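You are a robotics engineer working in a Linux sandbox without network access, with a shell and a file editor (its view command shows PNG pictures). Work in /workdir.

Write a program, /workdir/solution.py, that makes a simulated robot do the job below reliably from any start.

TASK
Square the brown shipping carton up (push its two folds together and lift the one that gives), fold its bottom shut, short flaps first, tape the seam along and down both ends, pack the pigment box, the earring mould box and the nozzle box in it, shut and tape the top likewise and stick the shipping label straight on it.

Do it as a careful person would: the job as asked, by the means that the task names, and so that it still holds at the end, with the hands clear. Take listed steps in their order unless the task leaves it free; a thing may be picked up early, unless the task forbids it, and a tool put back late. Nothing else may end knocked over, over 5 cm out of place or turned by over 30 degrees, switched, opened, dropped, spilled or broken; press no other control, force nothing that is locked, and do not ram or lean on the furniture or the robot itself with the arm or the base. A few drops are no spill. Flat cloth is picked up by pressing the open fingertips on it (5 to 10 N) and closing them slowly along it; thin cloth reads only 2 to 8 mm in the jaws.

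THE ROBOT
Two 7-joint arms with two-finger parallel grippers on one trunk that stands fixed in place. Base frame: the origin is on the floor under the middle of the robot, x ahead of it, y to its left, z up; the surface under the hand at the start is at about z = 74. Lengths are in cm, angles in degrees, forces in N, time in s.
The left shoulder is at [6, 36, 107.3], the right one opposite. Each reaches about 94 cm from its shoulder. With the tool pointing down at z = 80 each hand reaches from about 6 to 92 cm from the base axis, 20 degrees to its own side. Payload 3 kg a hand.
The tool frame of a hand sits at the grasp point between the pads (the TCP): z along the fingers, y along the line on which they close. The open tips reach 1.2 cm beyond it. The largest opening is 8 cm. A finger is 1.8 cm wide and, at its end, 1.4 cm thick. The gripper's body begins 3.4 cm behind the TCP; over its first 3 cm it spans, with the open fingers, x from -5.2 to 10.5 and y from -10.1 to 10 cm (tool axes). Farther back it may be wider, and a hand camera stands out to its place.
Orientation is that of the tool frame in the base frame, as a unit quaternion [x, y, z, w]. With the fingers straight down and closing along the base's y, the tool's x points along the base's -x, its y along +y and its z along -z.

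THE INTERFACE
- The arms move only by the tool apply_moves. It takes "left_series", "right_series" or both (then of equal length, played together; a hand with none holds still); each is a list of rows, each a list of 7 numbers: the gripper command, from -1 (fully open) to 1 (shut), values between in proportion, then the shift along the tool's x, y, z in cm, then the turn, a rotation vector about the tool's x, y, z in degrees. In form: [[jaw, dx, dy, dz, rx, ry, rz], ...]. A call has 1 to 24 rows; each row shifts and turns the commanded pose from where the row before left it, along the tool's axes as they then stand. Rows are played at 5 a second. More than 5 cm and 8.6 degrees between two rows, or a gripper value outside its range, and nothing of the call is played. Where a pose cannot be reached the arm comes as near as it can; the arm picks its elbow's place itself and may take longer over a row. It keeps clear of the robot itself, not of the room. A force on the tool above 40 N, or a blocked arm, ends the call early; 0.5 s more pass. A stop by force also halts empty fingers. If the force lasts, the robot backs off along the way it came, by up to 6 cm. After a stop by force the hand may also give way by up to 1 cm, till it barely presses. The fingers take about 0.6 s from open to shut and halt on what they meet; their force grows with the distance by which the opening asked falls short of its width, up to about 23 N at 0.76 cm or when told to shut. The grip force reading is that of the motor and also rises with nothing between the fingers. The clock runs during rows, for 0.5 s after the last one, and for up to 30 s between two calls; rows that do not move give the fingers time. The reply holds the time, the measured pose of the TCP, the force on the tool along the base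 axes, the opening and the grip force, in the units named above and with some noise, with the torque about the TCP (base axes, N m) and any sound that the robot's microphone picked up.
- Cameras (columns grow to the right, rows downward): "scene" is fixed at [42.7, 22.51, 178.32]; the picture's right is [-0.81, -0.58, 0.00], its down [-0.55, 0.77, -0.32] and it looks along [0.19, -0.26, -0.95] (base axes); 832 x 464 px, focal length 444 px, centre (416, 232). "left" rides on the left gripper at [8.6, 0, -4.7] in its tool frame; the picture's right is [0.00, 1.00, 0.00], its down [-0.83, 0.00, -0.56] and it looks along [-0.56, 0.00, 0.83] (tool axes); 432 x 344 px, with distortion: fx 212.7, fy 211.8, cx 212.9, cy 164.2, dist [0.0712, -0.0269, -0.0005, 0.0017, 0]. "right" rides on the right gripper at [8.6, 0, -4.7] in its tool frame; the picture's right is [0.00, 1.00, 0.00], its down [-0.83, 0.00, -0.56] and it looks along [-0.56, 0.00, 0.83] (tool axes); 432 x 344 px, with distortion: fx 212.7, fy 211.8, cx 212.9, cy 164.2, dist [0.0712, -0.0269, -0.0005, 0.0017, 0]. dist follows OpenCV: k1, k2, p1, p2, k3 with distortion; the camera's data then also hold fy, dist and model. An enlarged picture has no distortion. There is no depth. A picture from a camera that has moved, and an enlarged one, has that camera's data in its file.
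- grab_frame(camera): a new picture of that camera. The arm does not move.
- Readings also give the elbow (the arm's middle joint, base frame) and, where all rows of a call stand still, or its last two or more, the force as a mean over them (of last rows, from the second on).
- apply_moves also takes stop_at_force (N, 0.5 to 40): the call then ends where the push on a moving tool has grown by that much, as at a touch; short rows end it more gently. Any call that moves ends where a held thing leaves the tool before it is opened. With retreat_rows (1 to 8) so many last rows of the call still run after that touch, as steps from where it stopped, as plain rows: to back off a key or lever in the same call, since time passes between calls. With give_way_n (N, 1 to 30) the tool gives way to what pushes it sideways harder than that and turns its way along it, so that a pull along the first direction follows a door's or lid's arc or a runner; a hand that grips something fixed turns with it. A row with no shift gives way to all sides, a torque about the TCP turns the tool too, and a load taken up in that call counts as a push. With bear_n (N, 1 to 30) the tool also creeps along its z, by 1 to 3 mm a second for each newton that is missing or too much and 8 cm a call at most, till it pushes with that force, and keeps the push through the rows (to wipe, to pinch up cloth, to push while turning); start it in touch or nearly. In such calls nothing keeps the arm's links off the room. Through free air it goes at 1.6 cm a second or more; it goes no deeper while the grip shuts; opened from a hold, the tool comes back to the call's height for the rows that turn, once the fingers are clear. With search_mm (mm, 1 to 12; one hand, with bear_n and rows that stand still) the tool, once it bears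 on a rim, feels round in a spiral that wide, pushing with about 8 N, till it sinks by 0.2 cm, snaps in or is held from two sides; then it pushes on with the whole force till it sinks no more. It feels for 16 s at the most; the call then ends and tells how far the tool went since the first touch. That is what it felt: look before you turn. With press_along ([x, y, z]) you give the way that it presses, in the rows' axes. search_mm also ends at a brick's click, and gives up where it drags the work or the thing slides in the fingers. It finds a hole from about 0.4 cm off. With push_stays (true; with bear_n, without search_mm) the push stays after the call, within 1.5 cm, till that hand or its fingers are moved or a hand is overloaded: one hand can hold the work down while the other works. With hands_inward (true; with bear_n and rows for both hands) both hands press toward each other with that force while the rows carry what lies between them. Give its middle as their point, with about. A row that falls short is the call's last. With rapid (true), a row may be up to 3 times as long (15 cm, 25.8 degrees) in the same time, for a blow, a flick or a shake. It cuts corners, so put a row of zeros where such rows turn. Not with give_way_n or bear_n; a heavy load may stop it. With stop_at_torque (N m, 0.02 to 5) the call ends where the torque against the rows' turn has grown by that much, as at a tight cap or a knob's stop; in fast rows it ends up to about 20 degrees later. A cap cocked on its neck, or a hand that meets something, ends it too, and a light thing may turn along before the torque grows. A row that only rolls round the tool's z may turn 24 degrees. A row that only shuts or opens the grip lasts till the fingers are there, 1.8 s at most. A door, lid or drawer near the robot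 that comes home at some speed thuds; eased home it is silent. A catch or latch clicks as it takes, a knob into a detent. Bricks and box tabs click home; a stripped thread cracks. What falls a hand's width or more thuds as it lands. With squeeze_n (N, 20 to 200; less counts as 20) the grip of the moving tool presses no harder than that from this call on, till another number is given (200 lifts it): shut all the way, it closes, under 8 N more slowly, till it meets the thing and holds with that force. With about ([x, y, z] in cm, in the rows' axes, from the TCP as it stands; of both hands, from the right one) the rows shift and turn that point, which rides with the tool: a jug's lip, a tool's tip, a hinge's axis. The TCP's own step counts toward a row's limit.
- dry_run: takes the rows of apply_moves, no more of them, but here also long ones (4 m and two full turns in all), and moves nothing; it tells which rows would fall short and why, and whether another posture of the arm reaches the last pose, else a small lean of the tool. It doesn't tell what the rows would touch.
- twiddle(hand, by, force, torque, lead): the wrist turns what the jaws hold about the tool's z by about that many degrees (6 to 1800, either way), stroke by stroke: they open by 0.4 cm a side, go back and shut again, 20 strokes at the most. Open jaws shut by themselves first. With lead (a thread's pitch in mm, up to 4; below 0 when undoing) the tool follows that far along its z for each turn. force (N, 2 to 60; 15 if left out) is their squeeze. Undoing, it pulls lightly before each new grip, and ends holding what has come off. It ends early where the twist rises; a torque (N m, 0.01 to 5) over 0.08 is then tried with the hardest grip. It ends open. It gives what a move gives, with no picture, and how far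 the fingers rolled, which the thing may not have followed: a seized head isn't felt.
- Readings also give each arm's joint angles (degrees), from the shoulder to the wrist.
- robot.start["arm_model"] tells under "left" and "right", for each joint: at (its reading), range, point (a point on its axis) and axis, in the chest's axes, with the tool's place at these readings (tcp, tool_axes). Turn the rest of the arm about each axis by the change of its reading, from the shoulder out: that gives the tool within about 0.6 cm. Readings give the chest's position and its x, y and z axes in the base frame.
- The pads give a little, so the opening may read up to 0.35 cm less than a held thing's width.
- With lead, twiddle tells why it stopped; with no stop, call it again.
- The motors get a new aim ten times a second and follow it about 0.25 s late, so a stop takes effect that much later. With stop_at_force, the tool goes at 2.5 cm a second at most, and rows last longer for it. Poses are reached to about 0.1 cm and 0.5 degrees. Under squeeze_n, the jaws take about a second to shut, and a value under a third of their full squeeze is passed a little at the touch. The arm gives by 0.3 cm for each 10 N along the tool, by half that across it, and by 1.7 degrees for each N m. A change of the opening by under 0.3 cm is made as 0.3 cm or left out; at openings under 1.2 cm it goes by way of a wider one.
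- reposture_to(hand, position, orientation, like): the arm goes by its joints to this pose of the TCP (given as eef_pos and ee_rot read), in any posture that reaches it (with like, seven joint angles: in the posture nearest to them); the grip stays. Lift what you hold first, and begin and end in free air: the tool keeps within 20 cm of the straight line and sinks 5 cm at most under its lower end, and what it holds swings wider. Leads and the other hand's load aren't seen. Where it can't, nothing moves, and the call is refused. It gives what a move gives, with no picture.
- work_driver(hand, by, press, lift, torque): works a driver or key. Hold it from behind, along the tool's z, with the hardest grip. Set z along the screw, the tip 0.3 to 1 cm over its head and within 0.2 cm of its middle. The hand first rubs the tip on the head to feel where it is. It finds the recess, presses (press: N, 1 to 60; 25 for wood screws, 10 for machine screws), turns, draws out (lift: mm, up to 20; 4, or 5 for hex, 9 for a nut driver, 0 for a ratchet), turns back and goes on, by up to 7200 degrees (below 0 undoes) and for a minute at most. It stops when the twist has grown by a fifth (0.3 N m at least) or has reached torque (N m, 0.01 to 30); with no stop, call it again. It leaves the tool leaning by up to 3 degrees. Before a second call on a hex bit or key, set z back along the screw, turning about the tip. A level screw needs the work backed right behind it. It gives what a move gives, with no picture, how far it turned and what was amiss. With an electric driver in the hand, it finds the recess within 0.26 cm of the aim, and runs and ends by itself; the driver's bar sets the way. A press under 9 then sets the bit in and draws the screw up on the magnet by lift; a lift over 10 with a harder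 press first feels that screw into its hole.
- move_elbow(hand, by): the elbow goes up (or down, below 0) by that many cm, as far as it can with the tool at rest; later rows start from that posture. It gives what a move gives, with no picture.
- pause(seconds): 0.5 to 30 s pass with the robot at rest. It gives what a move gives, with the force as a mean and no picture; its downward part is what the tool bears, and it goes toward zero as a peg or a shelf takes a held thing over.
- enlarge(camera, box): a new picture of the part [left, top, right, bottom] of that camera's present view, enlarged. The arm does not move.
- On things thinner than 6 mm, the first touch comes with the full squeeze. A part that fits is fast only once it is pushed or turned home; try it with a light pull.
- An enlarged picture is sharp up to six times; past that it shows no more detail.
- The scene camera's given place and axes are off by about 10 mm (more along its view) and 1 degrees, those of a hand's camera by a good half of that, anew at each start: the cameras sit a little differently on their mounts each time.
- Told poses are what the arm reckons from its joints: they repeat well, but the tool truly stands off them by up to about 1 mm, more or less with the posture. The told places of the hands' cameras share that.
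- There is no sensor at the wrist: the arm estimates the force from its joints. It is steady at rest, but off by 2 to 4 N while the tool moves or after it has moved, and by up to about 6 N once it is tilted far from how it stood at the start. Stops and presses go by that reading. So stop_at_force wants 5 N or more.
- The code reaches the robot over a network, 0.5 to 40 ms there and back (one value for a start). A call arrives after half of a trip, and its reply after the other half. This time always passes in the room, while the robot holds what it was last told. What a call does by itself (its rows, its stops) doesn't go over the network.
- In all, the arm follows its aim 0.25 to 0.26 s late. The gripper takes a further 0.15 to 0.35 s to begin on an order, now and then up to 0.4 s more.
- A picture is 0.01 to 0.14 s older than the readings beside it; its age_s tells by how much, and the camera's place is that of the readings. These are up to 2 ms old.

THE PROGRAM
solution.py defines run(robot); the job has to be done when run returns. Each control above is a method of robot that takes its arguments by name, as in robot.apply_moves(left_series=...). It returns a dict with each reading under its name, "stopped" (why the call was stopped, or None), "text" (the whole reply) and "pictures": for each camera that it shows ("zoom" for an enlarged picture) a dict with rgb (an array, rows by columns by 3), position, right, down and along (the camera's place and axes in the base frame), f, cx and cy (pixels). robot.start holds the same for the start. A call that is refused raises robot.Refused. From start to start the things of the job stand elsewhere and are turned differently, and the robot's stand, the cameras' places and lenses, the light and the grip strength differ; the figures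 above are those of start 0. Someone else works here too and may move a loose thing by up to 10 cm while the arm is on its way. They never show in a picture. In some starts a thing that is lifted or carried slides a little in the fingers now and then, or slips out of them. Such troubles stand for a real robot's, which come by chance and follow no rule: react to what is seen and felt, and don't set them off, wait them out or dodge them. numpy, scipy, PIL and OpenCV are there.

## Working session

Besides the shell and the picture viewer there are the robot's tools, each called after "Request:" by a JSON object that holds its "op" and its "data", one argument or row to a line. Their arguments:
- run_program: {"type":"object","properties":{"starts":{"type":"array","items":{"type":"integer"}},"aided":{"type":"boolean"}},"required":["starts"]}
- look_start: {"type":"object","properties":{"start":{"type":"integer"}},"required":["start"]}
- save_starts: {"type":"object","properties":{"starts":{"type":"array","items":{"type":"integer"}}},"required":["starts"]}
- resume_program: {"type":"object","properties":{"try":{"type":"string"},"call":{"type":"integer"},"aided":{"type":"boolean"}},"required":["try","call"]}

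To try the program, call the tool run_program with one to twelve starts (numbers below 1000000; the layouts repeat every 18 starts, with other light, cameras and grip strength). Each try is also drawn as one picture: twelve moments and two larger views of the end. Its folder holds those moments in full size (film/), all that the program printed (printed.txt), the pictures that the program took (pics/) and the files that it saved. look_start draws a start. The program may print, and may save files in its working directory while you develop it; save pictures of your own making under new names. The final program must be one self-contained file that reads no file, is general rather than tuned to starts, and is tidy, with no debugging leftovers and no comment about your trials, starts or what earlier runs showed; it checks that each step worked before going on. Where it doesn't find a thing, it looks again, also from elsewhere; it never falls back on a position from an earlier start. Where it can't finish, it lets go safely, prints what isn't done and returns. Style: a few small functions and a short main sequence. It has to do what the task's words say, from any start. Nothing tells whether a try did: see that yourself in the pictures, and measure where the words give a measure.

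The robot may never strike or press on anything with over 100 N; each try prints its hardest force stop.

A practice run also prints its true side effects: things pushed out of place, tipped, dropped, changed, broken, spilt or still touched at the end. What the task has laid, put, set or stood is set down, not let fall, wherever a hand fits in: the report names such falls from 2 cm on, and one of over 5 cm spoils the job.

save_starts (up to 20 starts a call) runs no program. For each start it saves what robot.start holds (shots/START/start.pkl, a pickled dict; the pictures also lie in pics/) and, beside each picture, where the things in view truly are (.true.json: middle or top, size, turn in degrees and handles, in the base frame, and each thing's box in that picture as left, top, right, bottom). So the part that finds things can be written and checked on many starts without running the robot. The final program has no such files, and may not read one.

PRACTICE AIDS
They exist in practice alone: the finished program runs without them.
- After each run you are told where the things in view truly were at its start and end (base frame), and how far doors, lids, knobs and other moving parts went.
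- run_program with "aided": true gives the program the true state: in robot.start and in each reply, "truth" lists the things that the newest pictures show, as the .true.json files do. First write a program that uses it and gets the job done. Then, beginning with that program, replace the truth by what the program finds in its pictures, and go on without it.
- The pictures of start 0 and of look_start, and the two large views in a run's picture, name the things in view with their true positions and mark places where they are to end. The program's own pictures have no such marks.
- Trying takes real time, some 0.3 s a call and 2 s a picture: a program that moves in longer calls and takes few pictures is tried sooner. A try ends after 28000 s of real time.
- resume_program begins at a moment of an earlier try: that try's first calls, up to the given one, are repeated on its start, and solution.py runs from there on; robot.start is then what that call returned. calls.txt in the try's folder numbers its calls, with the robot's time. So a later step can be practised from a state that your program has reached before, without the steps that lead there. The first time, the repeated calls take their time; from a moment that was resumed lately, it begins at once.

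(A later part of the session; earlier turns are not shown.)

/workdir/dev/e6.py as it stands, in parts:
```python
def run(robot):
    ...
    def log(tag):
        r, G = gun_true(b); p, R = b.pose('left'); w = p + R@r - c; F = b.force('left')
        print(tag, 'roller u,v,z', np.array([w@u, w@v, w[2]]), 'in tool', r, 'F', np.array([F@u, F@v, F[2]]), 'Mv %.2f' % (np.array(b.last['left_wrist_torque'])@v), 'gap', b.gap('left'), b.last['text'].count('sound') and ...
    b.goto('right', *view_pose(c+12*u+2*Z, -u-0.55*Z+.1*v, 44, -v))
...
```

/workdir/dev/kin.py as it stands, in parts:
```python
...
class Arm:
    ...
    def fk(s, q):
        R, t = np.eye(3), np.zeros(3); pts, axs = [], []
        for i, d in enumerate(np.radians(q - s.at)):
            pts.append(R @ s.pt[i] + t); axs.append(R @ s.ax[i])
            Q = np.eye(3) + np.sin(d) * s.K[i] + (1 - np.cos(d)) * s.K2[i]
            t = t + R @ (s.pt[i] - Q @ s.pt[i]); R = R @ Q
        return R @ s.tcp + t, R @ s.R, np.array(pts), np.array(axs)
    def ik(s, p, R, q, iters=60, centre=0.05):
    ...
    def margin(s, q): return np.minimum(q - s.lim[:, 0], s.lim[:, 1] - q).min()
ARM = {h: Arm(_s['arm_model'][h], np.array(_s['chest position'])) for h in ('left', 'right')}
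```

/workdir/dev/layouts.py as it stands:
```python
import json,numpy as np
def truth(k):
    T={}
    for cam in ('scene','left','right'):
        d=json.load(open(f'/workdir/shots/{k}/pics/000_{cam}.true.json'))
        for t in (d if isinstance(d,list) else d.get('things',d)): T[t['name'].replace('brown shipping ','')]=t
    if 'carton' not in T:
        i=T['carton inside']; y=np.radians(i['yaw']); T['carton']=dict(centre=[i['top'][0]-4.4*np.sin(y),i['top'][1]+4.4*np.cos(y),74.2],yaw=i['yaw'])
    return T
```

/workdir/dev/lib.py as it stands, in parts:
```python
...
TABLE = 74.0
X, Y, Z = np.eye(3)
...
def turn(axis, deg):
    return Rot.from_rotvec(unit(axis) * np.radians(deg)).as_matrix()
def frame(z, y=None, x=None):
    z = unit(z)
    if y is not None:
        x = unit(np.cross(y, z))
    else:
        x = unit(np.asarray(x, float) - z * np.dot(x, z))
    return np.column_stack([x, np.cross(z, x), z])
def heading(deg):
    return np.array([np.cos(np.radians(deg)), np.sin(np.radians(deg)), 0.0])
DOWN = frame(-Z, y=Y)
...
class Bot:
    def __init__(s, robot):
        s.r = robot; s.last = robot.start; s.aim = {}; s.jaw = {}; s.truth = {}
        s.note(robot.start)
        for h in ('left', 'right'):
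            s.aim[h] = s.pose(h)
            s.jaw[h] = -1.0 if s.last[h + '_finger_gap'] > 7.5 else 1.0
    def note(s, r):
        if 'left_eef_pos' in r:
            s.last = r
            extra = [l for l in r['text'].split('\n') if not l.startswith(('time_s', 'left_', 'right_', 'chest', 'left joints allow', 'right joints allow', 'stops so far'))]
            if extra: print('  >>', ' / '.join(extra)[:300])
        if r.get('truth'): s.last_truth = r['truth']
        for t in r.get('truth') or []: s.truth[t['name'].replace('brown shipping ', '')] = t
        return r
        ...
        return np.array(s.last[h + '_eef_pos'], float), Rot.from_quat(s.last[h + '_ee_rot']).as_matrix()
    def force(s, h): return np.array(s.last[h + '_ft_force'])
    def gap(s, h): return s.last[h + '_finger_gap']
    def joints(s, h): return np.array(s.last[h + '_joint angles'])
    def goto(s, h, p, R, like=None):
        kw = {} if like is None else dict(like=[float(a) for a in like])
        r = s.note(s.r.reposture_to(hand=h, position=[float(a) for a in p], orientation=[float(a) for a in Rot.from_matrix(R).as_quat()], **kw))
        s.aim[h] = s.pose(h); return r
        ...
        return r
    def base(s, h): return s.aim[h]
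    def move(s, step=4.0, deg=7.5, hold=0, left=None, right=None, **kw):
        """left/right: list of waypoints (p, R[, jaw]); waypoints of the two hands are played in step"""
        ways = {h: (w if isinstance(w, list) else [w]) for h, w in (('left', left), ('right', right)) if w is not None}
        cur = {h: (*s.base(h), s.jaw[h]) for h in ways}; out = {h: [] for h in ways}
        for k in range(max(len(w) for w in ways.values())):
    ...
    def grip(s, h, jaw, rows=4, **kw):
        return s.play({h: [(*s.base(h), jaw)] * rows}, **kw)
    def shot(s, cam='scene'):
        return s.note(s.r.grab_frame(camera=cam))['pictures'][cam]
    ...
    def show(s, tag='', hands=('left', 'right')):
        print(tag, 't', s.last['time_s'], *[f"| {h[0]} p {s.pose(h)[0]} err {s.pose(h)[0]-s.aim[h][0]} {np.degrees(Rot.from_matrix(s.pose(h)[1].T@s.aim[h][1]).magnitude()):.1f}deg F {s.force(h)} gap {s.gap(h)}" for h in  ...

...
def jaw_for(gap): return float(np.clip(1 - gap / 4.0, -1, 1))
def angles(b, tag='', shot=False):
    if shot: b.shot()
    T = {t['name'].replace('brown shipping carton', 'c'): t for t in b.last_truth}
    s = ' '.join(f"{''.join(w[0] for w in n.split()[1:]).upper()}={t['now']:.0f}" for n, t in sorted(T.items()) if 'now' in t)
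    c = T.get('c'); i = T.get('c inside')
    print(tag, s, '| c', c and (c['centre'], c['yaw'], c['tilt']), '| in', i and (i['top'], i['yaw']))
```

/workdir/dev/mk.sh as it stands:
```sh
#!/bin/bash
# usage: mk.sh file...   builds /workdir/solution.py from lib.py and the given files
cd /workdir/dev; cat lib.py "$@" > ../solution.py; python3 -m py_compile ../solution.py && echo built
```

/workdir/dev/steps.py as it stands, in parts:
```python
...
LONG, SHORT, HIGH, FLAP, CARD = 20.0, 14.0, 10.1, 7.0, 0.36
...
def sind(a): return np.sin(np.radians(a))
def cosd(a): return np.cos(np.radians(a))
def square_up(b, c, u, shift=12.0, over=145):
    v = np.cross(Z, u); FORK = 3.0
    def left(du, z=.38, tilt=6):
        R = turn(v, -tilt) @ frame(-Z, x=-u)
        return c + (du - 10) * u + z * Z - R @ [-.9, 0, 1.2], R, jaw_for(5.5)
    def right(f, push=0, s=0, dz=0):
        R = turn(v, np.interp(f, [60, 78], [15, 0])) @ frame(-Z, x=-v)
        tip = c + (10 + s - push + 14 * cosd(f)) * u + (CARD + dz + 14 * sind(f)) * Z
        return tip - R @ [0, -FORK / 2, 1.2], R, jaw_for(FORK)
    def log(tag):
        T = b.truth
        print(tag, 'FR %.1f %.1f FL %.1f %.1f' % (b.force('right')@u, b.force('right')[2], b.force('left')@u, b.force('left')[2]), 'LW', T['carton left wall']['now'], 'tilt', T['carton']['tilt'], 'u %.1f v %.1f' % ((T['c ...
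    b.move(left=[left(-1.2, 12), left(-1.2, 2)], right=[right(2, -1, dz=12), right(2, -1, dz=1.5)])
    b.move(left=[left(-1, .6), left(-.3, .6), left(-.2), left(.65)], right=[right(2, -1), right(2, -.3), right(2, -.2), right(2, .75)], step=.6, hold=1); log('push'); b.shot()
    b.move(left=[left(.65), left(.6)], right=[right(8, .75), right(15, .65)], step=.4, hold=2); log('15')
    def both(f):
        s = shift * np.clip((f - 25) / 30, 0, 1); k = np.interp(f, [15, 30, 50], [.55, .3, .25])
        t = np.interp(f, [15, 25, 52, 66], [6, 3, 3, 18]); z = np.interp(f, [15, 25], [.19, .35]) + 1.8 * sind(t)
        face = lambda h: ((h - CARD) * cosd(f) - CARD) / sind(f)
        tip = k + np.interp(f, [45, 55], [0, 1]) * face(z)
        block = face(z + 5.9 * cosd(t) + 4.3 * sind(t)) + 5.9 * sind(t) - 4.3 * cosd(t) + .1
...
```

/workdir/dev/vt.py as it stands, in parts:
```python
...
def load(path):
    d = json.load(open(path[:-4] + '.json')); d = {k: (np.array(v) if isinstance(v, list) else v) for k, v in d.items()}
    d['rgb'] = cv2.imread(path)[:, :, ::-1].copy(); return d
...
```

View /workdir/pics/m.png

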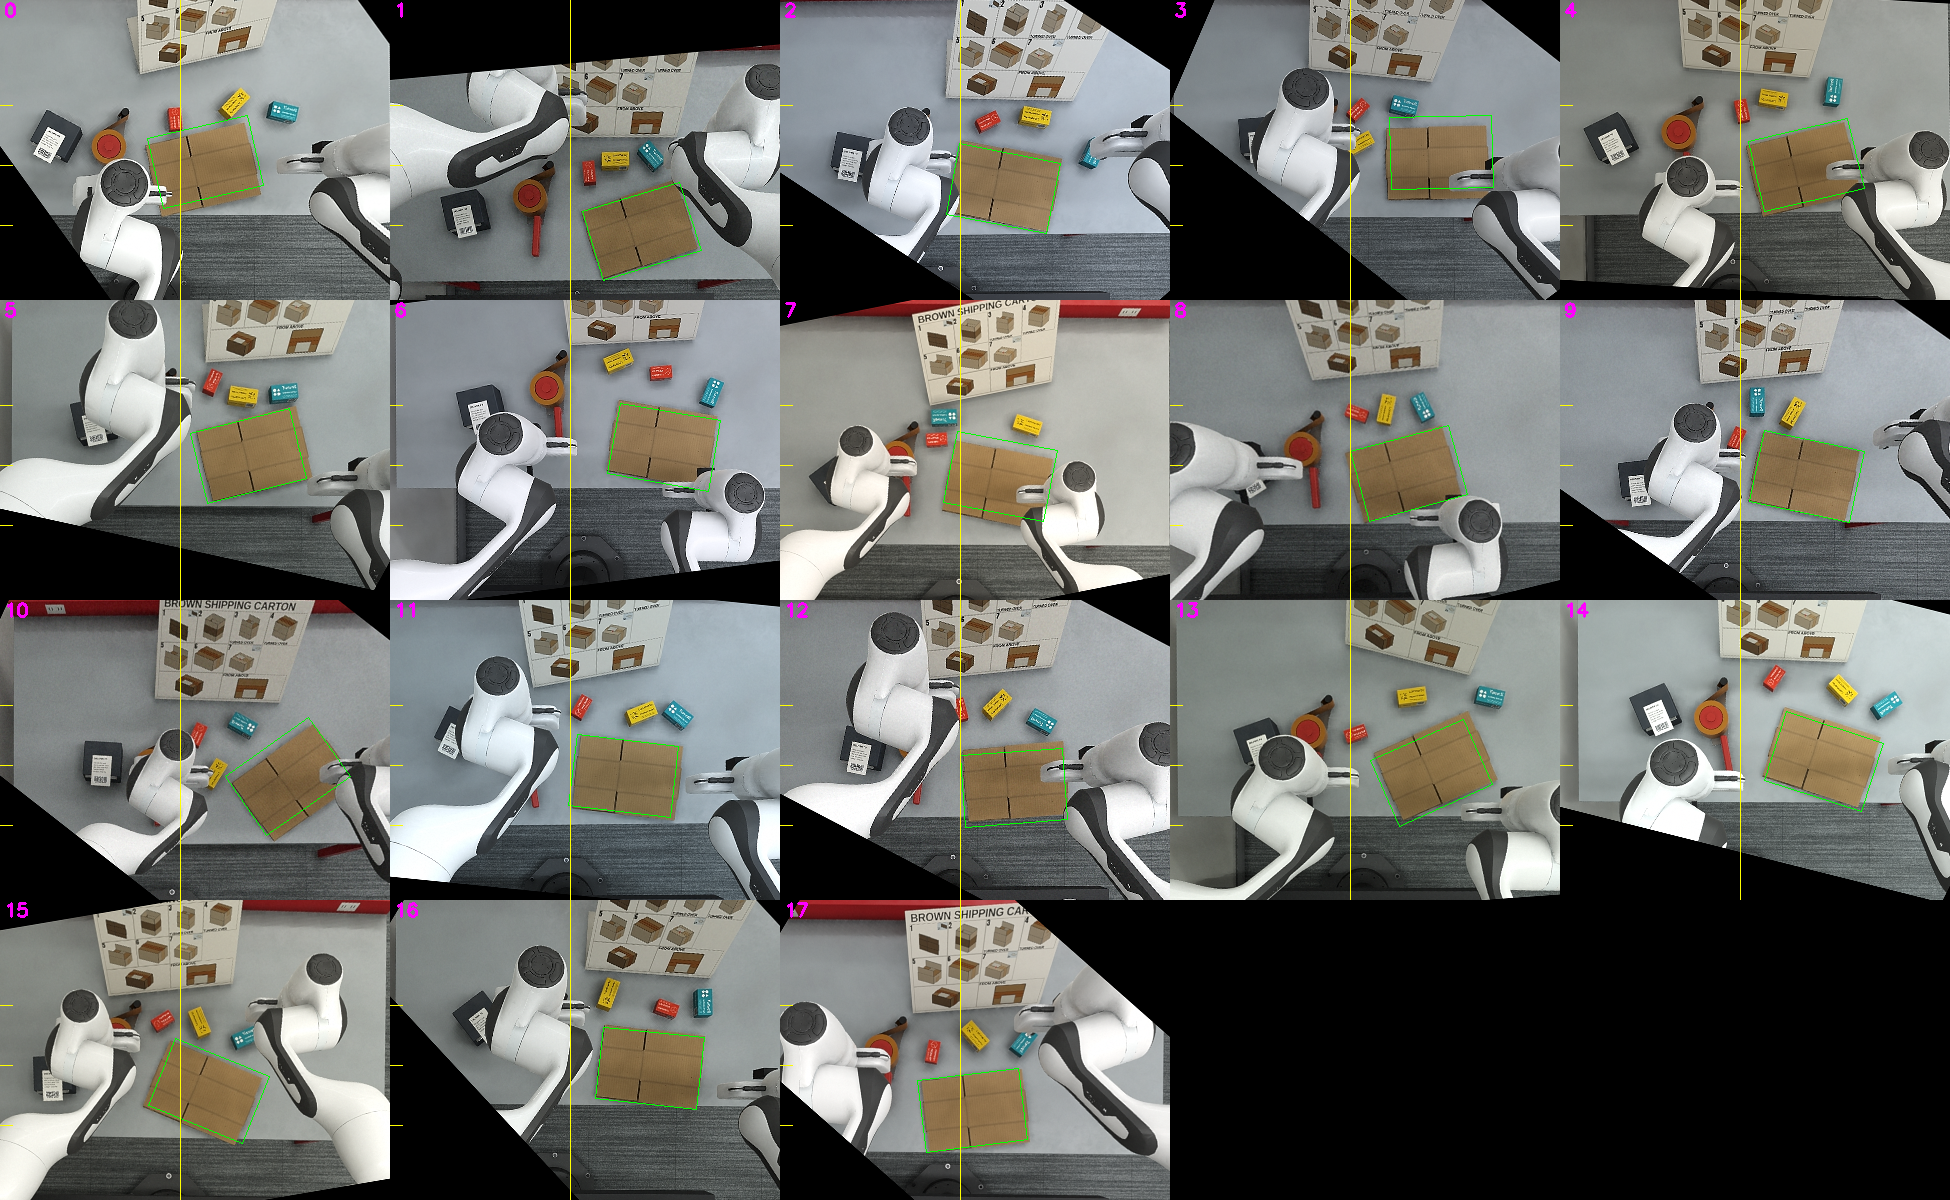

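```bash
cd /workdir/dev
cat > fake.py <<'EOF'
"""kinematic stand-in: python3 fake.py [layouts...] runs ../solution.py's run() and reports reach/margins per tag"""
import sys, pickle, numpy as np, io, contextlib
from scipy.spatial.transform import Rotation as Rot
from kin import ARM
from layouts import truth
def seg_dist(a, b, c, d):
    s = np.linspace(0, 1, 9)[:, None]; P = a + (b - a) * s; e = d - c
    t = np.clip((P - c) @ e / max(e @ e, 1e-9), 0, 1)[:, None]; return np.linalg.norm(P - c - t * e, axis=1).min()
def caps(h, q):
    p, R, pts, ax = ARM[h].fk(q); w = p - 20.7 * R[:, 2]
    return [(pts[1], pts[3], 7), (pts[3], pts[5], 6.5), (pts[5], w, 6), (w - 6 * R[:, 2], p - 12 * R[:, 2], 5), (p + R @ [0, -8, -6.5], p + R @ [0, 8, -6.5], 3), (p + R @ [-3.5, 0, -6.5], p + R @ [9, 0, -7], 2), (p - 3 * R[:, 2], p, 1.5)]
def clearance(q):
    A, B = caps('left', q['left']), caps('right', q['right'])
    return min(seg_dist(a, b, c, d) - r - s for a, b, r in A for c, d, s in B)
def trunk(h, q):
    return min(seg_dist(a, b, np.array([0, 0, 60.]), np.array([0, 0, 112.])) - r - 11 for a, b, r in caps(h, q)[1:])
def floor(h, q):
    return min(min(a[2], b[2]) - r for a, b, r in caps(h, q)[:4]) - 74
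class Fake:
    class Refused(Exception): pass
    fake = True
    def __init__(s, k):
        st = pickle.load(open(f'/workdir/shots/{k}/start.pkl', 'rb')); s.model = st['arm_model']
        s.q = {h: np.array(st[h + '_joint angles']) for h in ARM}; s.aim = {h: ARM[h].fk(s.q[h])[:2] for h in ARM}; s.jaw = {h: -1 for h in ARM}
        s.T = [dict(t, name=n) for n, t in truth(k).items()]; s.start = dict(st, **s.reply()); s.log = {}; s.tag = 'start'; s.rows = 0
    def reply(s):
        r = dict(text='', stopped=None, time_s=0, truth=s.T, pictures={})
        for h in ARM:
            p, R = s.aim[h]; r.update({h + '_eef_pos': p, h + '_ee_rot': Rot.from_matrix(R).as_quat(), h + '_ft_force': np.zeros(3), h + '_wrist_torque': np.zeros(3), h + '_finger_gap': 4 * (1 - s.jaw[h]), h + '_joint angles': s.q[h]})
        return r
    def note(s, h, e):
        L = s.log.setdefault(s.tag, dict(err=0, m=99, j='', cl=99, tr=99, fl=99)); lim = ARM[h].lim; q = s.q[h]; m = np.minimum(q - lim[:, 0], lim[:, 1] - q)
        L['err'] = max(L['err'], e * 30); L['cl'] = min(L['cl'], clearance(s.q)); L['tr'] = min(L['tr'], trunk(h, q)); L['fl'] = min(L['fl'], floor(h, q))
        if m.min() < L['m']: L['m'] = m.min(); L['j'] = f'{h[0]}{m.argmin() + 1}={q[m.argmin()]:.0f}'
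        L['q' + h[0]] = q.round()
    def apply_moves(s, left_series=None, right_series=None, **kw):
        ser = {h: v for h, v in (('left', left_series), ('right', right_series)) if v is not None}
        for i in range(len(next(iter(ser.values())))):
            s.rows += 1
            for h, rows in ser.items():
                r = rows[i]; p, R = s.aim[h]; s.jaw[h] = r[0]
                assert np.linalg.norm(r[1:4]) < 5.01 and np.linalg.norm(r[4:]) < 8.61, r
                if np.abs(r[1:]).max() < 1e-6: continue
                s.aim[h] = p + R @ r[1:4], R @ Rot.from_rotvec(r[4:], degrees=True).as_matrix()
                s.q[h], e = ARM[h].ik(*s.aim[h], s.q[h], iters=15); s.note(h, e)
        return s.reply()
    def reposture_to(s, hand, position, orientation, like=None):
        s.aim[hand] = np.array(position), Rot.from_quat(orientation).as_matrix()
        s.q[hand], e = ARM[hand].ik(*s.aim[hand], s.q[hand] if like is None else like, iters=200); s.note(hand, e); return s.reply()
    def grab_frame(s, camera): return dict(pictures={camera: None})
    def enlarge(s, camera, box): return dict(pictures={'zoom': None})
    def pause(s, seconds): return s.reply()
def one(k):
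    ns = {}; exec(open('/workdir/solution.py').read(), ns); f = Fake(k)
    with contextlib.redirect_stdout(io.StringIO()): ns['run'](f)
    return f.log, f.rows
if __name__ == '__main__':
    from multiprocessing import Pool
    ks = [int(a) for a in sys.argv[1:]] or range(18); res = Pool().map(one, ks)
    for tag in res[0][0]:
        Ls = [(k, r[0][tag]) for k, r in zip(ks, res) if tag in r[0]]
        w = lambda key, f=min: f(Ls, key=lambda a: a[1][key])
        print(f"{tag:14s} err", ' '.join(f"{k}:{L['err']:.1f}" for k, L in Ls if L['err'] > .2) or '-', '| margin', ' '.join(f"{k}:{L['j']}" for k, L in Ls if L['m'] < 8) or f"{w('m')[1]['m']:.0f}",
              *[f"| {key} {w(key)[1][key]:.0f}@{w(key)[0]}" for key in ('cl', 'tr', 'fl')], *([Ls[0][1].get('ql', ''), Ls[0][1].get('qr', '')] if len(ks) == 1 else []))
    print('rows', res[0][1])
EOF
python3 - <<'EOF'
s=open('lib.py').read()
s=s.replace("    def base(s, h): return s.aim[h]\n","    def base(s, h): return s.aim[h]\n    def tag(s, t):\n        if getattr(s.r, 'fake', 0): s.r.tag = t\n        else: print('==', t, s.last['time_s'])\n")
open('lib.py','w').write(s)
s=open('steps.py').read()
s=s.replace("over=145","over=135").replace("    def log(tag):\n        T = b.truth\n","    def log(tag):\n        T = b.truth\n        if 'carton left wall' not in T or getattr(b.r, 'fake', 0): return\n")
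s=s.replace("    b.move(left=[left(-1.2, 12)","    b.tag('square')\n    b.move(left=[left(-1.2, 12)")
s+='''
def stand_up(b, edge, d, W, s, high, tilt=15):
    """pinch the level flap whose free edge is at edge and points along -d, and stand the carton at W with that flap on the side s"""
    w = np.cross(d, Z); grip = edge + 1.6 * d
    R = turn(w, -tilt) @ frame(d, x=w); shut = 1
    b.tag('pinch')
    b.move(right=[(grip - 7 * d + 10 * Z, R, -1), (grip - 5 * R[:, 2], R), (grip, R)], hold=1); b.grip('right', 1); b.show('pinched', ['right']); angles(b, shot=True)
    b.tag('stand')
    up = grip * [1, 1, 0] + (TABLE + 33) * Z
    b.move(right=[(up - 6 * Z, R), (up + 6 * d, frame(-Z, x=w))], step=3, deg=6, hold=1); angles(b, shot=True)
    R = frame(-Z, x=np.cross(s, Z)); p = W + (SHORT + CARD) / 2 * s + (high - 1.6) * Z
    b.move(right=[(p + 9 * Z, R)], step=3, deg=6, hold=2); angles(b, shot=True)
    b.move(right=[(p + .1 * Z, R)], step=1.5, hold=3); b.show('down', ['right']); angles(b, shot=True)
    b.grip('right', jaw_for(4)); b.move(right=(p + 6 * Z, R)); angles(b, shot=True)
def fold(b, hinge, inward, R, to, gap):
    """press on the free edge of an upright flap with the inner finger and take it over; past level the outer finger goes on"""
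    side = np.sign(R[:, 1] @ inward); j = jaw_for(gap); r = gap + 1.4
    def at(a, dz=0):
        if a <= 90: tip = hinge + (FLAP * sind(a) - CARD * cosd(a) - .4 * sind(a)) * inward + (FLAP * cosd(a) + CARD * sind(a) + dz) * Z
        else: r0 = FLAP - .4 - r - .7; tip = hinge + (r0 * sind(a) - CARD * cosd(a) + r + .7) * inward + (r0 * cosd(a) + CARD * sind(a) + dz) * Z
        return tip - R @ [0, side * r / 2, 1.2], R, j
    b.move(right=[at(0, 5), at(0, .8)]); b.move(right=at(0, -.2), step=.4, hold=2); b.show('edge', ['right']); angles(b)
    for As in (range(10, 31, 10), range(40, 91, 10), range(100, to + 1, 5)):
        if len(As): b.move(right=[at(a, np.interp(a, [10, 60], [-.2, 0])) for a in As], step=1.3, hold=2); b.show(As[-1], ['right']); angles(b)
    b.move(right=[at(a, 1) for a in range(to, 39, -10)] + [at(40, 6)], step=2); angles(b, shot=True)
'''
open('steps.py','w').write(s)
EOF
cat > e8.py <<'EOF'
def run(robot):
    b = Bot(robot); T = b.truth
    if 'carton' not in T:
        b.move(right=(b.aim['right'][0] + [0,-12,5], None)); b.shot()
    c = np.array(T['carton']['centre']); c[2] = TABLE; u = heading(T['carton']['yaw']); v = np.cross(Z, u)
    square_up(b, c, u); b.shot()
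    W = c + 3 * u; t = heading(40); s = np.cross(t, Z)
    b.tag('park'); b.move(left=([40, 32, 110], DOWN))
    stand_up(b, c + 13.2 * u - 12.05 * v + 14.5 * Z, v, W, s, 24.1)
    b.tag('short')
    rim = W + 17.1 * Z
    fold(b, rim + 10 * t, -t, frame(-Z, x=-s), 130, 1.5)
EOF
./mk.sh steps.py e8.py; nproc; time python3 fake.py
```

```text
built
2
square         err 3:3.0 6:5.5 14:0.6 | margin 1:r4=167 3:l2=93 6:l2=94 | cl 8@10 | tr 5@1 | fl 8@15
park           err - | margin 19 | cl 17@10 | tr 6@1 | fl 26@0
pinch          err 0:0.9 1:67.4 2:3.4 3:13.6 4:14.6 5:12.6 8:15.6 9:7.4 10:22.8 11:4.7 12:21.4 13:20.6 14:0.9 16:8.9 17:9.9 | margin 0:r5=-163 1:r4=173 2:r4=173 3:r5=-163 4:r5=-163 5:r5=-163 6:r5=-163 7:r4=170 8:r5=-163 9:r4=173 10:r7=-208 11:r4=173 12:r4=173 13:r6=-32 14:r4=173 16:r4=173 17:r4=173 | cl 21@1 | tr -10@1 | fl 6@1
stand          err 0:0.8 1:38.2 3:11.3 4:12.7 5:10.7 8:13.8 10:21.0 12:1.8 13:9.1 | margin 0:r5=-163 1:r1=163 2:r4=169 3:r5=-163 4:r5=-163 5:r5=-163 6:r5=-163 8:r5=-163 9:r4=168 10:r7=-208 11:r4=167 12:r4=173 13:r6=-32 16:r5=-159 17:r4=170 | cl 18@17 | tr -1@15 | fl 9@1
short          err 1:87.8 | margin 1:r1=163 | cl 8@17 | tr -1@1 | fl 22@1
rows 261
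real	0m8.067s
user	0m15.450s
sys	0m0.123s
```

```bash
cd /workdir/dev; cat > ikstudy.py <<'EOF'
import numpy as np
from lib import *
from kin import ARM
from fake import trunk, floor, clearance
from layouts import truth
rng = np.random.default_rng(0)
def interp(ways, step=5, deg=15):
    out = [ways[0]]
    for (p, R), (q, Q) in zip(ways, ways[1:]):
        rv = Rot.from_matrix(R.T @ Q).as_rotvec(); n = int(max(1, np.linalg.norm(q - p) / step, np.degrees(np.linalg.norm(rv)) / deg))
        out += [(p + (q - p) * i / n, R @ Rot.from_rotvec(rv * i / n).as_matrix()) for i in range(1, n + 1)]
    return out
HOME = {'left': np.array([13.5, -13.2, 6.5, 137.9, 1.8, 55.3, 18.7]), 'right': np.array([5.3, 1.2, 3.7, 131.2, -0.1, 47.6, 9.1])}
def follow(h, P, q):
    worst = 99; qs = []
    for i, (p, R) in enumerate(P):
        q, e = ARM[h].ik(p, R, q, iters=12 if i else 60); qs.append(q)
        worst = min(worst, ARM[h].margin(q) if e < 5e-3 else -30 * e, 3 * trunk(h, q), 4 * floor(h, q))
        if worst < -3: break
    return worst, qs
def best(h, ways, n=6, seeds=None):
    P = interp(ways); lim = ARM[h].lim; res = []
    for k in range(n):
        q = HOME[h] if k == 0 else np.clip(HOME[h] + rng.normal(0, 1, 7) * [35, 25, 35, 20, 70, 40, 70], lim[:, 0] + 10, lim[:, 1] - 10)
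        if seeds and k < len(seeds): q = np.array(seeds[k], float)
        res.append(follow(h, P, q))
        if res[-1][0] > 20: break
    return max(res, key=lambda r: r[0])
def lay(k):
    T = truth(k); c = np.array(T['carton']['centre']); c[2] = TABLE; u = heading(T['carton']['yaw']); v = np.cross(Z, u)
    g = np.array(T['red tape gun']['centre']); a = heading(T['red tape gun']['yaw'])
    shift = np.clip(25 - (c - 10 * u - g) @ u, 0, 12)
    return c, u, v, g, a, shift
EOF
python3 - <<'EOF'
from ikstudy import *
from multiprocessing import Pool
for k in range(18):
    c,u,v,g,a,shift=lay(k); roll=g+3.4*a+.75*np.cross(Z,a); d=roll-(c-10*u)
    du=max(0,abs(d@u+10.5)-1.8); dv=max(0,abs(d@v)-1.8); print(k,'shift %.1f cam-roll gap %.1f'%(shift,np.hypot(du,dv)-5.5),end=' | ')
print()
def f(args):
    k,h,tilt,sg=args
    c,u,v,g,a,shift=lay(k); grip=c+(shift+1.2)*u-10.4*v+14.5*Z; R=turn(u,-tilt)@frame(v,x=sg*u); W=c+3*u; t=heading(40); s=np.cross(t,Z)
    R2=frame(-Z,x=sg*np.cross(s,Z)); p=W+7.2*s+22.5*Z
    w,qs=best(h,[(grip-4*R[:,2],R),(grip,R),(grip+12*Z,R),(grip+18*Z+6*v,frame(-Z,x=sg*u)),(p+9*Z,R2),(p,R2)],n=4); return w
with Pool() as P:
  for h in ('right','left'):
    for tilt in (25,45):
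        for sg in (1,-1): print(h,tilt,sg,np.round(P.map(f,[(k,h,tilt,sg) for k in range(18)])).astype(int))
EOF
```

```text
0 shift 12.0 cam-roll gap 5.7 | 1 shift 9.9 cam-roll gap 12.6 | 2 shift 8.9 cam-roll gap 0.7 | 3 shift 0.8 cam-roll gap 8.6 | 4 shift 5.0 cam-roll gap 14.3 | 5 shift 11.9 cam-roll gap 14.7 | 6 shift 3.8 cam-roll gap 8.0 | 7 shift 9.6 cam-roll gap -1.0 | 8 shift 12.0 cam-roll gap 8.2 | 9 shift 4.2 cam-roll gap 4.5 | 10 shift 4.0 cam-roll gap 24.3 | 11 shift 7.9 cam-roll gap 1.3 | 12 shift 9.8 cam-roll gap 6.8 | 13 shift 8.1 cam-roll gap 18.2 | 14 shift 6.7 cam-roll gap 2.8 | 15 shift 10.8 cam-roll gap -0.5 | 16 shift 7.7 cam-roll gap 2.2 | 17 shift 12.0 cam-roll gap 14.3 | 
right 25 1 [  0 -12   4   3  -6 -16  16  13  -4  12   8  10 -15 -10  14  -6   7   2]
right 25 -1 [-18 -20   2 -19  -7  -6  -4  -1  -4  -1  -5 -11  -6  -4  -9 -15 -23  -4]
right 45 1 [ 13 -22  11  13  -3 -11  29  17  -4  16  -4  15   7  -5  20  11  16   5]
right 45 -1 [ -4 -43   2  -4   2   1  -3  -3  -3  -3   8  -4  -6  10   2  -1  -1  -7]
left 25 1 [-38  -6  -7  -5  -4 -23 -10 -21 -10 -36 -13 -38 -48 -36 -23 -27 -17 -27]
left 25 -1 [ 29 -12   4  -4  -4  -4  -7  13  -2  -4 -15   0  14  -4  -4  -6  -5  -1]
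left 45 1 [ -8 -37  -9  -5  -5  -5  -6 -10 -40  -5 -36  -7 -21  -5  -8 -17  -3  -9]
left 45 -1 [ 39   3  21  -3  -4  -4  -7  31  -2  -4 -11   0  25  -3  -3  11  -5  11]
```

```bash
cd /workdir/dev; cat > st2.py <<'EOF'
from ikstudy import *
from multiprocessing import Pool
def clamp(h, mid, n, half, al, d):
    """n: horizontal axis from left to right hand; d: degrees below forward"""
    sg = 1 if h == 'left' else -1; f = np.cross(Z, n); D = np.cos(np.radians(d)) * f - np.sin(np.radians(d)) * Z
    z = np.cos(np.radians(al)) * sg * n + np.sin(np.radians(al)) * D
    R = frame(z, x=-sg * n); return mid - sg * half * n - R @ [-.9, 0, 1.2], R
def f1(args):
    k, al, d0, yaw = args
    c, u, v, g, a, shift = lay(k); m = c + (shift + .6) * u + 9 * Z; W = c + 3 * u; n = heading(yaw) if yaw else u
    out = []
    for h in ('left', 'right'):
        ways = [clamp(h, m, u, 10.4, al, d0), clamp(h, m + 8 * Z, u, 10.4, al, d0)] + [clamp(h, W + 18 * Z, n, 10.4, al, d) for d in (d0 + 30, d0 + 60, d0 + 90)] + [clamp(h, W + 12 * Z, n, 10.4, al, d0 + 90)]
        out.append(best(h, ways, n=3)[0])
    return out
def f2(args):
    k, al, d0, d1, yaw = args
    c, u, v, g, a, shift = lay(k); W = c + 3 * u; n = heading(yaw); out = []
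    for h in ('left', 'right'):
        ways = [clamp(h, W + 13 * Z, n, 7.4, al, d0)] + [clamp(h, W + 18 * Z, n, 7.4, al, d) for d in np.linspace(d0, d1, 4)] + [clamp(h, W + 7 * Z, n, 7.4, al, d1)]
        out.append(best(h, ways, n=3)[0])
    return out
if __name__ == '__main__':
  with Pool() as P:
    for al, d0, yaw in [(45, 35, 0), (45, 35, -75), (52, 30, -70), (35, 35, -75)]:
        print('stand', al, d0, yaw); print(np.round(P.map(f1, [(k, al, d0, yaw) for k in range(18)])).astype(int).T)
    for al, d0, d1, yaw in [(45, 10, 100, -50), (45, 30, 120, -50), (45, 120, 30, -50), (35, 20, 110, -50)]:
        print('over', al, d0, d1, yaw); print(np.round(P.map(f2, [(k, al, d0, d1, yaw) for k in range(18)])).astype(int).T)
EOF
time python3 st2.py
```

```text
stand 45 35 0
[[ -6  -3   8  -2  -4  -7  -3  -2 -12   7  26   9  -7  -8  -3   3  -1 -32]
 [  6   9   1   6   8  19   1  -4  13   1   1   4  -7   1   1  -3  -4   1]]
stand 45 35 -75
[[ -6  -3   8  -2  -4  -6  10   2 -14   1  19  -7  -7 -18   6  -2  -1  -7]
 [ 18   8  -5  17   8  19  -6  -3  13  -1  16   1  19   8   1  -3  -6   2]]
stand 52 30 -70
[[-16  -6  -5  -4   6  -5   2  -3  13  -3  28  -3  -3  29   3  -3  -4 -33]
 [ -3  -3  -5  -7   1  -9   2  -7  18   3  14  -4  15  19  -5 -13   5  -5]]
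stand 35 35 -75
[[ -8   3   1  -1 -11  -8  -3   3  -9  -2  11  -1  -8  -8  -8   8   1 -21]
 [ 11  12   9   3   1   5   1   5   1   9   1  -5  -4   1  -3 -11   2  10]]
over 45 10 100 -50
[[ 22 -13  14  29  30  30  29  20  27  28  22  26  14  30  32  14  32  -9]
 [ -5 -12   1   3  -5   5   3  -4   1  -4   4  -4 -17  -4   3  -4  -5  -1]]
over 45 30 120 -50
[[  5 -14  15  24  10   5  21  19  18  18  20  18  14  18  26  17   9   4]
 [  1  16  19  -2  14   5  -4   1   1  19   1   1  -4   1   1  -4   1   1]]
over 45 120 30 -50
[[ -6  -8  19   5  -6 -25 -11  18  -9  -4  -7  23 -17 -10 -16  -7 -10 -15]
 [  9  -8   5  -1  13  10  -4   2  10  21  24   1  11  11  15   7  13   6]]
over 35 20 110 -50
[[  8 -23   5  11   7   8  13   6   6   7   9   6   6   7   9   5   8   3]
 [  2   7  -3  -1   8   1  -4   9  10  10  10  10  11  11  10  -1   8   2]]
real	0m6.315s
user	0m11.755s
sys	0m0.136s
```

```bash
cd /workdir/dev; python3 - <<'EOF'
from st2 import *
for k in (0,4):
  c, u, v, g, a, shift = lay(k); m = c + (shift + .6) * u + 9 * Z; W = c + 3 * u; n = heading(-75); al=45; d0=35
  for h in ('left','right'):
    ways = [clamp(h, m, u, 10.4, al, d0), clamp(h, m + 8 * Z, u, 10.4, al, d0)] + [clamp(h, W + 18 * Z, n, 10.4, al, d) for d in (d0 + 30, d0 + 60, d0 + 90)] + [clamp(h, W + 12 * Z, n, 10.4, al, d0 + 90)]
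    q=HOME[h]; print(k,h)
    for p,R in interp(ways)[::1]:
        q,e=ARM[h].ik(p,R,q,iters=60); print(q.round(), round(e*30,1), round(floor(h,q)))
print(ARM['left'].pt, ARM['left'].ax)
EOF
```

```text
0 left
[ -32.   71.   63.  118. -163.   38.   47.] 6.4 9
[ -38.   69.   72.  121. -163.   37.   37.] 0.2 17
[ -46.   67.   73.  124. -147.   26.   34.] 0.0 19
[ -51.   60.   70.  127. -126.   13.   26.] 0.0 21
[-47.  51.  63. 130. -78.   1.  -6.] 0.0 20
[-54.  65.  73. 131. -56.  18. -23.] 0.0 21
[-55.  77.  78. 122. -30.  40. -28.] 0.0 20
[-51.  77.  71. 121. -28.  35. -35.] 0.0 14
0 right
[ -76.   94.   65.  125.  -53.   12. -123.] 0.0 7
[ -78.   85.   72.  130.  -45.   12. -121.] 0.0 15
[ -70.   73.   73.  130.  -36.   16. -108.] 0.0 18
[-62.  66.  74. 126. -28.  24. -98.] 0.0 21
[-58.  62.  73. 119. -20.  38. -91.] 0.0 22
[-52.  60.  71. 110. -13.  53. -85.] 0.0 22
[-45.  59.  66. 100.  -7.  68. -78.] 0.0 21
[-37.  61.  60.  88.  -3.  83. -70.] 0.0 20
[-34.  65.  56.  87.  -4.  79. -74.] 0.0 14
4 left
[ -12.   58.   54.  114. -163.   41.   64.] 3.6 9
[ -18.   50.   61.  117. -161.   36.   59.] 0.0 17
[ -23.   53.   64.  115. -147.   25.   54.] 0.0 19
[ -24.   52.   62.  114. -129.   14.   46.] 0.0 21
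[-19.  47.  51. 115. -90.  -0.  22.] 0.0 21
[-30.  60.  65. 119. -59.  11.  -7.] 0.0 20
[-35.  78.  76. 113. -34.  32. -19.] 0.0 20
[-32.  80.  70. 111. -31.  27. -25.] 0.0 14
4 right
[ -86.   91.   65.  130.  -40.   17. -137.] 0.0 9
[ -88.   83.   73.  135.  -33.   18. -133.] 0.0 16
[ -84.   72.   75.  132.  -25.   25. -123.] 0.0 19
[ -78.   63.   76.  127.  -18.   36. -114.] 0.0 21
[ -72.   58.   73.  120.  -12.   48. -106.] 0.0 22
[-65.  54.  69. 111.  -8.  62. -97.] 0.0 22
[-56.  54.  63. 101.  -5.  77. -89.] 0.0 21
[-47.  57.  57.  89.  -3.  91. -80.] 0.0 20
[-44.  61.  52.  88.  -5.  87. -82.] 0.0 14
[[  5.98  36.   107.29]
 [  5.98  36.   107.29]
 [ -1.03  37.68 138.06]
 [  6.51  34.92 139.93]
 [ 40.74  23.03 124.77]
 [ 40.74  23.03 124.77]
 [ 49.06  20.2  114.05]] [[ 0.    0.   -1.  ]
 [ 0.23  0.97  0.  ]
 [ 0.22 -0.05 -0.97]
 [ 0.34  0.94  0.03]
 [-0.78  0.26  0.57]
 [ 0.32  0.95  0.  ]
 [ 0.   -0.    1.  ]]
```

```bash
cd /workdir/dev; python3 - <<'EOF'
from ikstudy import *
L=[(lambda c,u,v,g,a,s:(c.round(1).tolist(),round(float(np.degrees(np.arctan2(u[1],u[0])))),g.round(1).tolist(),round(float(np.degrees(np.arctan2(a[1],a[0])))),round(float(s),1)))(*lay(k)) for k in range(18)]
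open('lays.py','w').write('LAYS = '+repr(L)+'\n'+'''
def dry(b, **ways):
    args = {}
    for h, w in ways.items():
        p, R = b.aim[h]; rows = []
        for q, Q in w:
            rows.append([-1.0, *map(float, R.T @ (q - p)), *map(float, Rot.from_matrix(R.T @ Q).as_rotvec(degrees=True))]); p, R = q, Q
        args[h + '_series'] = rows
    return b.r.dry_run(**args)
def clamp(h, mid, n, half, al, d):
    sg = 1 if h == 'left' else -1; f = np.cross(Z, n); D = np.cos(np.radians(d)) * f - np.sin(np.radians(d)) * Z
    z = np.cos(np.radians(al)) * sg * n + np.sin(np.radians(al)) * D
    R = frame(z, x=-sg * n); return mid - sg * half * n - R @ [-.9, 0, 1.2], R
''')
EOF
cat > e9.py <<'EOF'
def run(robot):
    b = Bot(robot)
    for k in (0, 1, 6):
        c, yaw, g, ga, shift = LAYS[k]; c = np.array(c); u = heading(yaw); al = 45; d0 = 45
        m = c + (shift + .6) * u + 9 * Z; W = c + 3 * u; n = heading(-80)
        w = {h: [clamp(h, m + 15 * Z, u, 14, 70, 80), clamp(h, m, u, 10.4, al, d0), clamp(h, m + 8 * Z, u, 10.4, al, d0)] + [clamp(h, W + 18 * Z, n, 10.4, al, d) for d in (d0 + 30, d0 + 60, d0 + 90)] + [clamp(h, W + 12 * Z, n, 10.4, al, d0 + 90)] for h in ('left', 'right')}
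        r = dry(b, **w); print(k, {a: v for a, v in r.items() if a not in ('truth', 'pictures')})
    c, yaw, g, ga, shift = LAYS[4]; c = np.array(c) + 14 * Z; u = heading(yaw); m = c + (shift + .6) * u + 9 * Z; W = c + 3 * u
    w = {h: [clamp(h, m + 15 * Z, u, 14, 70, 80), clamp(h, m, u, 10.4, al, d0)] + [clamp(h, W + 8 * Z, n, 10.4, al, d) for d in (d0 + 30, d0 + 60, d0 + 90)] for h in ('left', 'right')}
    for i in range(5):
        b.move(left=w['left'][i], right=w['right'][i]); b.show(i); print(b.joints('left'), b.joints('right'))
    print(b.last['text'])
EOF
./mk.sh lays.py e9.py
```

```text
built
```

Request:
{"op": "run_program", "data": {
  "starts": [0]
}}

```text
start 0: the program ran to its end; ended at 13 s after 8 calls; force stops 0; side effects: none; picture: runs/020_start0/film.png
truly, at the start (base frame, cm): brown shipping carton middle [59.3, -1.7, 74.2], turned -77.0 degrees; pigment box middle [82.2, -18.5, 75.7], turned 136.0 degrees; brown shipping carton inside top [55.0, -2.7, 81.3], turned -77.0 degrees; earring mould box middle [79.6, -34.5, 75.5], turned -104.0 degrees; nozzle box middle [77.2, 0.9, 75.4], turned -175.0 degrees; shipping label middle [67.2, 40.7, 81.5], turned -118.0 degrees; brown shipping carton back bottom flap middle [54.0, -17.3, 75.1], turned to 0.0 degrees (shut 90.0, open 0.0); brown shipping carton back wall middle [62.4, -15.4, 75.1], turned to 178.0 degrees (shut 90.0, open 0.0); brown shipping carton back top flap middle [70.8, -13.5, 75.1], turned to 0.0 degrees (shut 90.0, open 0.0); red tape gun middle [63.8, 21.2, 76.9], turned 4.0 degrees; brown shipping carton front bottom flap middle [50.9, -3.6, 74.2], turned to 0.0 degrees (shut 90.0, open 0.0); brown shipping carton left bottom flap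 middle [50.6, -0.6, 74.8], turned to 0.0 degrees (shut 90.0, open 0.0); brown shipping carton left wall middle [58.7, 1.2, 74.8], turned to 2.0 degrees (shut 90.0, open 0.0); brown shipping carton left top flap middle [66.7, 3.0, 74.8], turned to 0.0 degrees (shut 90.0, open 0.0); brown shipping carton front top flap middle [67.8, 0.2, 74.2], turned to 0.0 degrees (shut 90.0, open 0.0); label feeder middle [70.3, 39.0, 77.7], turned -118.0 degrees
truly, at the end (base frame, cm): brown shipping carton middle [59.3, -1.7, 74.2], turned -77.0 degrees; pigment box middle [82.2, -18.5, 75.7], turned 136.0 degrees; brown shipping carton inside top [55.0, -2.7, 81.3], turned -77.0 degrees; earring mould box middle [79.6, -34.5, 75.5], turned -104.0 degrees; nozzle box middle [77.2, 0.9, 75.4], turned -175.0 degrees; shipping label middle [67.2, 40.7, 81.5], turned -118.0 degrees; brown shipping carton left wall middle [58.7, 1.2, 74.8], turned to 2.0 degrees (shut 90.0, open 0.0); brown shipping carton front bottom flap middle [50.9, -3.6, 74.2], turned to 0.0 degrees (shut 90.0, open 0.0); brown shipping carton left bottom flap middle [50.6, -0.6, 74.8], turned to 0.0 degrees (shut 90.0, open 0.0); brown shipping carton back wall middle [62.4, -15.4, 75.1], turned to 178.0 degrees (shut 90.0, open 0.0); brown shipping carton back bottom flap middle [54.0, -17.3, 75.1], turned to 0.0 degrees (shut 90.0, open 0.0); brown shipping carton right wall middle [63.1, -18.3, 74.4], turned to 2.0 degrees (shut 90.0, open 0.0); brown shipping carton right bottom flap middle [55.0, -20.1, 74.4], turned to -0.0 degrees (shut 90.0, open 0.0); brown shipping carton left top flap middle [66.7, 3.0, 74.8], turned to 0.0 degrees (shut 90.0, open 0.0); brown shipping carton front top flap middle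 [67.8, 0.2, 74.2], turned to 0.0 degrees (shut 90.0, open 0.0); brown shipping carton back top flap middle [70.8, -13.5, 75.1], turned to 0.0 degrees (shut 90.0, open 0.0)
truly, parts that move: brown shipping carton back bottom flap turns from 90 (shut) to 0 (open) degrees: 0 at the start, 0 to 0 on the way, 0 at the end; brown shipping carton back wall turns from 90 (shut) to 0 (open) degrees: 178 at the start, 178 to 178 on the way, 178 at the end; brown shipping carton back top flap turns from 90 (shut) to 0 (open) degrees: 0 at the start, 0 to 0 on the way, 0 at the end; brown shipping carton front bottom flap turns from 90 (shut) to 0 (open) degrees: 0 at the start, 0 to 0 on the way, 0 at the end; brown shipping carton left bottom flap turns from 90 (shut) to 0 (open) degrees: 0 at the start, 0 to 0 on the way, 0 at the end; brown shipping carton left wall turns from 90 (shut) to 0 (open) degrees: 2 at the start, 2 to 2 on the way, 2 at the end; brown shipping carton left top flap turns from 90 (shut) to 0 (open) degrees: 0 at the start, 0 to 0 on the way, 0 at the end; brown shipping carton front top flap turns from 90 (shut) to 0 (open) degrees: 0 at the start, 0 to 0 on the way, 0 at the end
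0 {'stopped': None, 'text': 'every row is in reach', 'every row is in reach': ''}
1 {'stopped': None, 'text': 'every row is in reach', 'every row is in reach': ''}
6 {'stopped': None, 'text': 'every row is in reach', 'every row is in reach': ''}
0 t 3.6 | l p [ 56.18  -5.88 112.79] err [-0.01  0.04 -0.02] 0.1deg F [-0.4  0.6 -1.3] gap 7.99 | r p [ 63.06 -35.59 112.87] err [0.01 0.06 0.06] 0.3deg F [-0.1  1.6 -0.2] gap 7.99
[ 25.1   5.9  14.4 110.    4.8  42.5 -42.4] [   1.     0.4   -7.1  111.5   24.1   67.5 -120.4]
1 t 7.7 | l p [57.01 -9.15 97.07] err [ 0.07  0.06 -0.08] 0.2deg F [ 1.7  0.1 -1.6] gap 7.99 | r p [ 62.36 -32.36  97.13] err [ 0.07  0.01 -0.02] 0.1deg F [1.  0.8 1.9] gap 7.99
[ -25.2   50.6   69.   115.2 -142.4   26.9   46.5] [  -3.1   11.4   -7.   128.4   78.9   60.9 -188.1]
2 t 10.0 | l p [57.09 -6.52 96.21] err [0.03 0.01 0.01] 0.3deg F [ 3.6  0.2 -1.1] gap 7.99 | r p [ 61.13 -29.89  96.21] err [-0.05  0.05  0.01] 0.3deg F [1.5 0.9 3.8] gap 7.99
[-26.9  49.6  61.4 116.8 -81.5   5.1   4.1] [   1.3   12.9   -7.3  123.3   57.7   62.3 -149.3]
3 t 11.4 | l p [57.26 -6.55 96.19] err [ 0.09 -0.04 -0.01] 0.2deg F [ 1.4  1.9 -1.5] gap 7.99 | r p [ 61.28 -29.88  96.14] err [-0.01  0.04 -0.06] 0.2deg F [-0.6  0.5  2.6] gap 7.99
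[-35.6  72.   78.  114.1 -48.4  30.1 -18.9] [   1.6   23.1   -8.9  106.5   41.9   83.3 -118.9]
4 t 12.9 | l p [57.3  -6.57 96.06] err [ 0.04 -0.08 -0.09] 0.2deg F [0.8 1.2 0.4] gap 7.99 | r p [ 61.44 -29.88  96.08] err [ 0.05  0.02 -0.07] 0.2deg F [-0.6  0.2  2.6] gap 7.99
[-34.3  83.5  82.2 104.4 -28.1  47.5 -19.2] [ -0.3  38.5  -8.3  84.7  37.3 109.2 -95. ]
time_s: 12.9
left_eef_pos: [57.3, -6.57, 96.06]
left_ee_rot: [0.436, 0.748, -0.499, 0.045]
left_ft_force: [0.8, 1.2, 0.4]
left_wrist_torque: [0.01, -0.27, 0.01]
left_finger_gap: 7.99
left_gripper_force: 0.1
left_joint angles: [-34.3, 83.5, 82.2, 104.4, -28.1, 47.5, -19.2]
left_elbow: [36.6, 46.99, 109.7]
right_eef_pos: [61.44, -29.88, 96.08]
right_ee_rot: [-0.561, 0.66, 0.498, -0.045]
right_ft_force: [-0.6, 0.2, 2.6]
right_wrist_torque: [-0.15, -0.27, 0.03]
right_finger_gap: 7.99
right_gripper_force: 0.0
right_joint angles: [-0.3, 38.5, -8.3, 84.7, 37.3, 109.2, -95.0]
right_elbow: [32.1, -37.31, 126.88]
left joints allow a turn about the tool's z of: [200.0, -180.0]
right joints allow a turn about the tool's z of: [220.0, -120.0]
chest position: [-0.01, 0.0, 107.29]
chest axes: [[1.0, 0.0, -0.0001], [0.0, 1.0, 0.0], [0.0001, 0.0, 1.0]]
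```

```bash
cd /workdir/dev; cat > e9.py <<'EOF'
G0 = np.column_stack([[-np.cos(np.radians(19)), 0, np.sin(np.radians(19))], Y, [-np.sin(np.radians(19)), 0, -np.cos(np.radians(19))]])
def gun(p, t, psi):
    a = -(np.cos(np.radians(psi)) * Z + np.sin(np.radians(psi)) * t); n = np.cross(Z, t)
    R = np.column_stack([a, np.cross(n, a), n]) @ G0.T
    return p - R @ [-17.3, -3.3, 5.95], R
def run(robot):
    b = Bot(robot)
    def test(name, fn):
        bad = []
        for k in range(18):
            c, yaw, g, ga, shift = LAYS[k]; c = np.array(c); u = heading(yaw)
            txt = dry(b, **fn(c, u, np.array(g), heading(ga), shift))['text']
            if not txt.startswith('every'): bad.append(f"{k}: {txt[:110] if len(bad) < 2 else txt[:30]}")
        print(name, len(bad), ' || '.join(bad))
    def stand(al, d0, yaw):
        def fn(c, u, g, a, shift):
            m = c + (shift + .6) * u + 9 * Z; W = c + 3 * u; n = heading(yaw)
            return {h: [clamp(h, m + 15 * Z, u, 14, 70, 80), clamp(h, m, u, 10.4, al, d0), clamp(h, m + 8 * Z, u, 10.4, al, d0)] + [clamp(h, W + 18 * Z, n, 10.4, al, d) for d in (d0 + 30, d0 + 60, d0 + 90)] + [clamp(h, W + 12 * Z, n, 10.4, al, d0 + 90)] for h in ('left', 'right')}
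        return fn
    def over(al, d0, d1, yaw):
        def fn(c, u, g, a, shift):
            W = c + 3 * u; n = heading(yaw)
            return {h: [clamp(h, W + 28 * Z, n, 14, 70, 80), clamp(h, W + 13 * Z, n, 7.4, al, d0)] + [clamp(h, W + 18 * Z, n, 7.4, al, d) for d in np.linspace(d0, d1, 4)] + [clamp(h, W + 7 * Z, n, 7.4, al, d1)] for h in ('left', 'right')}
        return fn
    def tape(hd, top):
        def fn(c, u, g, a, shift):
            W = c + 3 * u + top * Z; t = heading(hd); R = np.column_stack([a, np.cross(Z, a), Z]) @ G0.T; p = g - 4.2 * a - 1.85 * np.cross(Z, a)
            return dict(left=[(p + 15 * Z, R), (p, R), (p + 25 * Z, R), gun(W + 8 * Z, t, 0), gun(W - 12 * t + 3 * Z, t, -30), gun(W - 11.6 * t - 6 * Z, t, -30), gun(W - 11 * t + Z, t, -10), gun(W + 10 * t + Z, t, 10), gun(W + 11.6 * t - 6 * Z, t, 70), gun(W + 13 * t - 6 * Z, t, 35), gun(W + 13 * t + 10 * Z, t, 0)])
        return fn
    for a in [(45, 35, -80), (45, 45, -90), (52, 45, -80)]: test(f'stand{a}', stand(*a))
    for a in [(45, 20, 110, -50), (45, 35, 125, -50), (45, 125, 35, -50)]: test(f'over{a}', over(*a))
    b.goto('right', [35, -60, 110], DOWN)
    for a in [(40, 17.5), (40, 11), (25, 11), (55, 11)]: test(f'tape{a}', tape(*a))
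EOF
./mk.sh lays.py e9.py
```

```text
built
```

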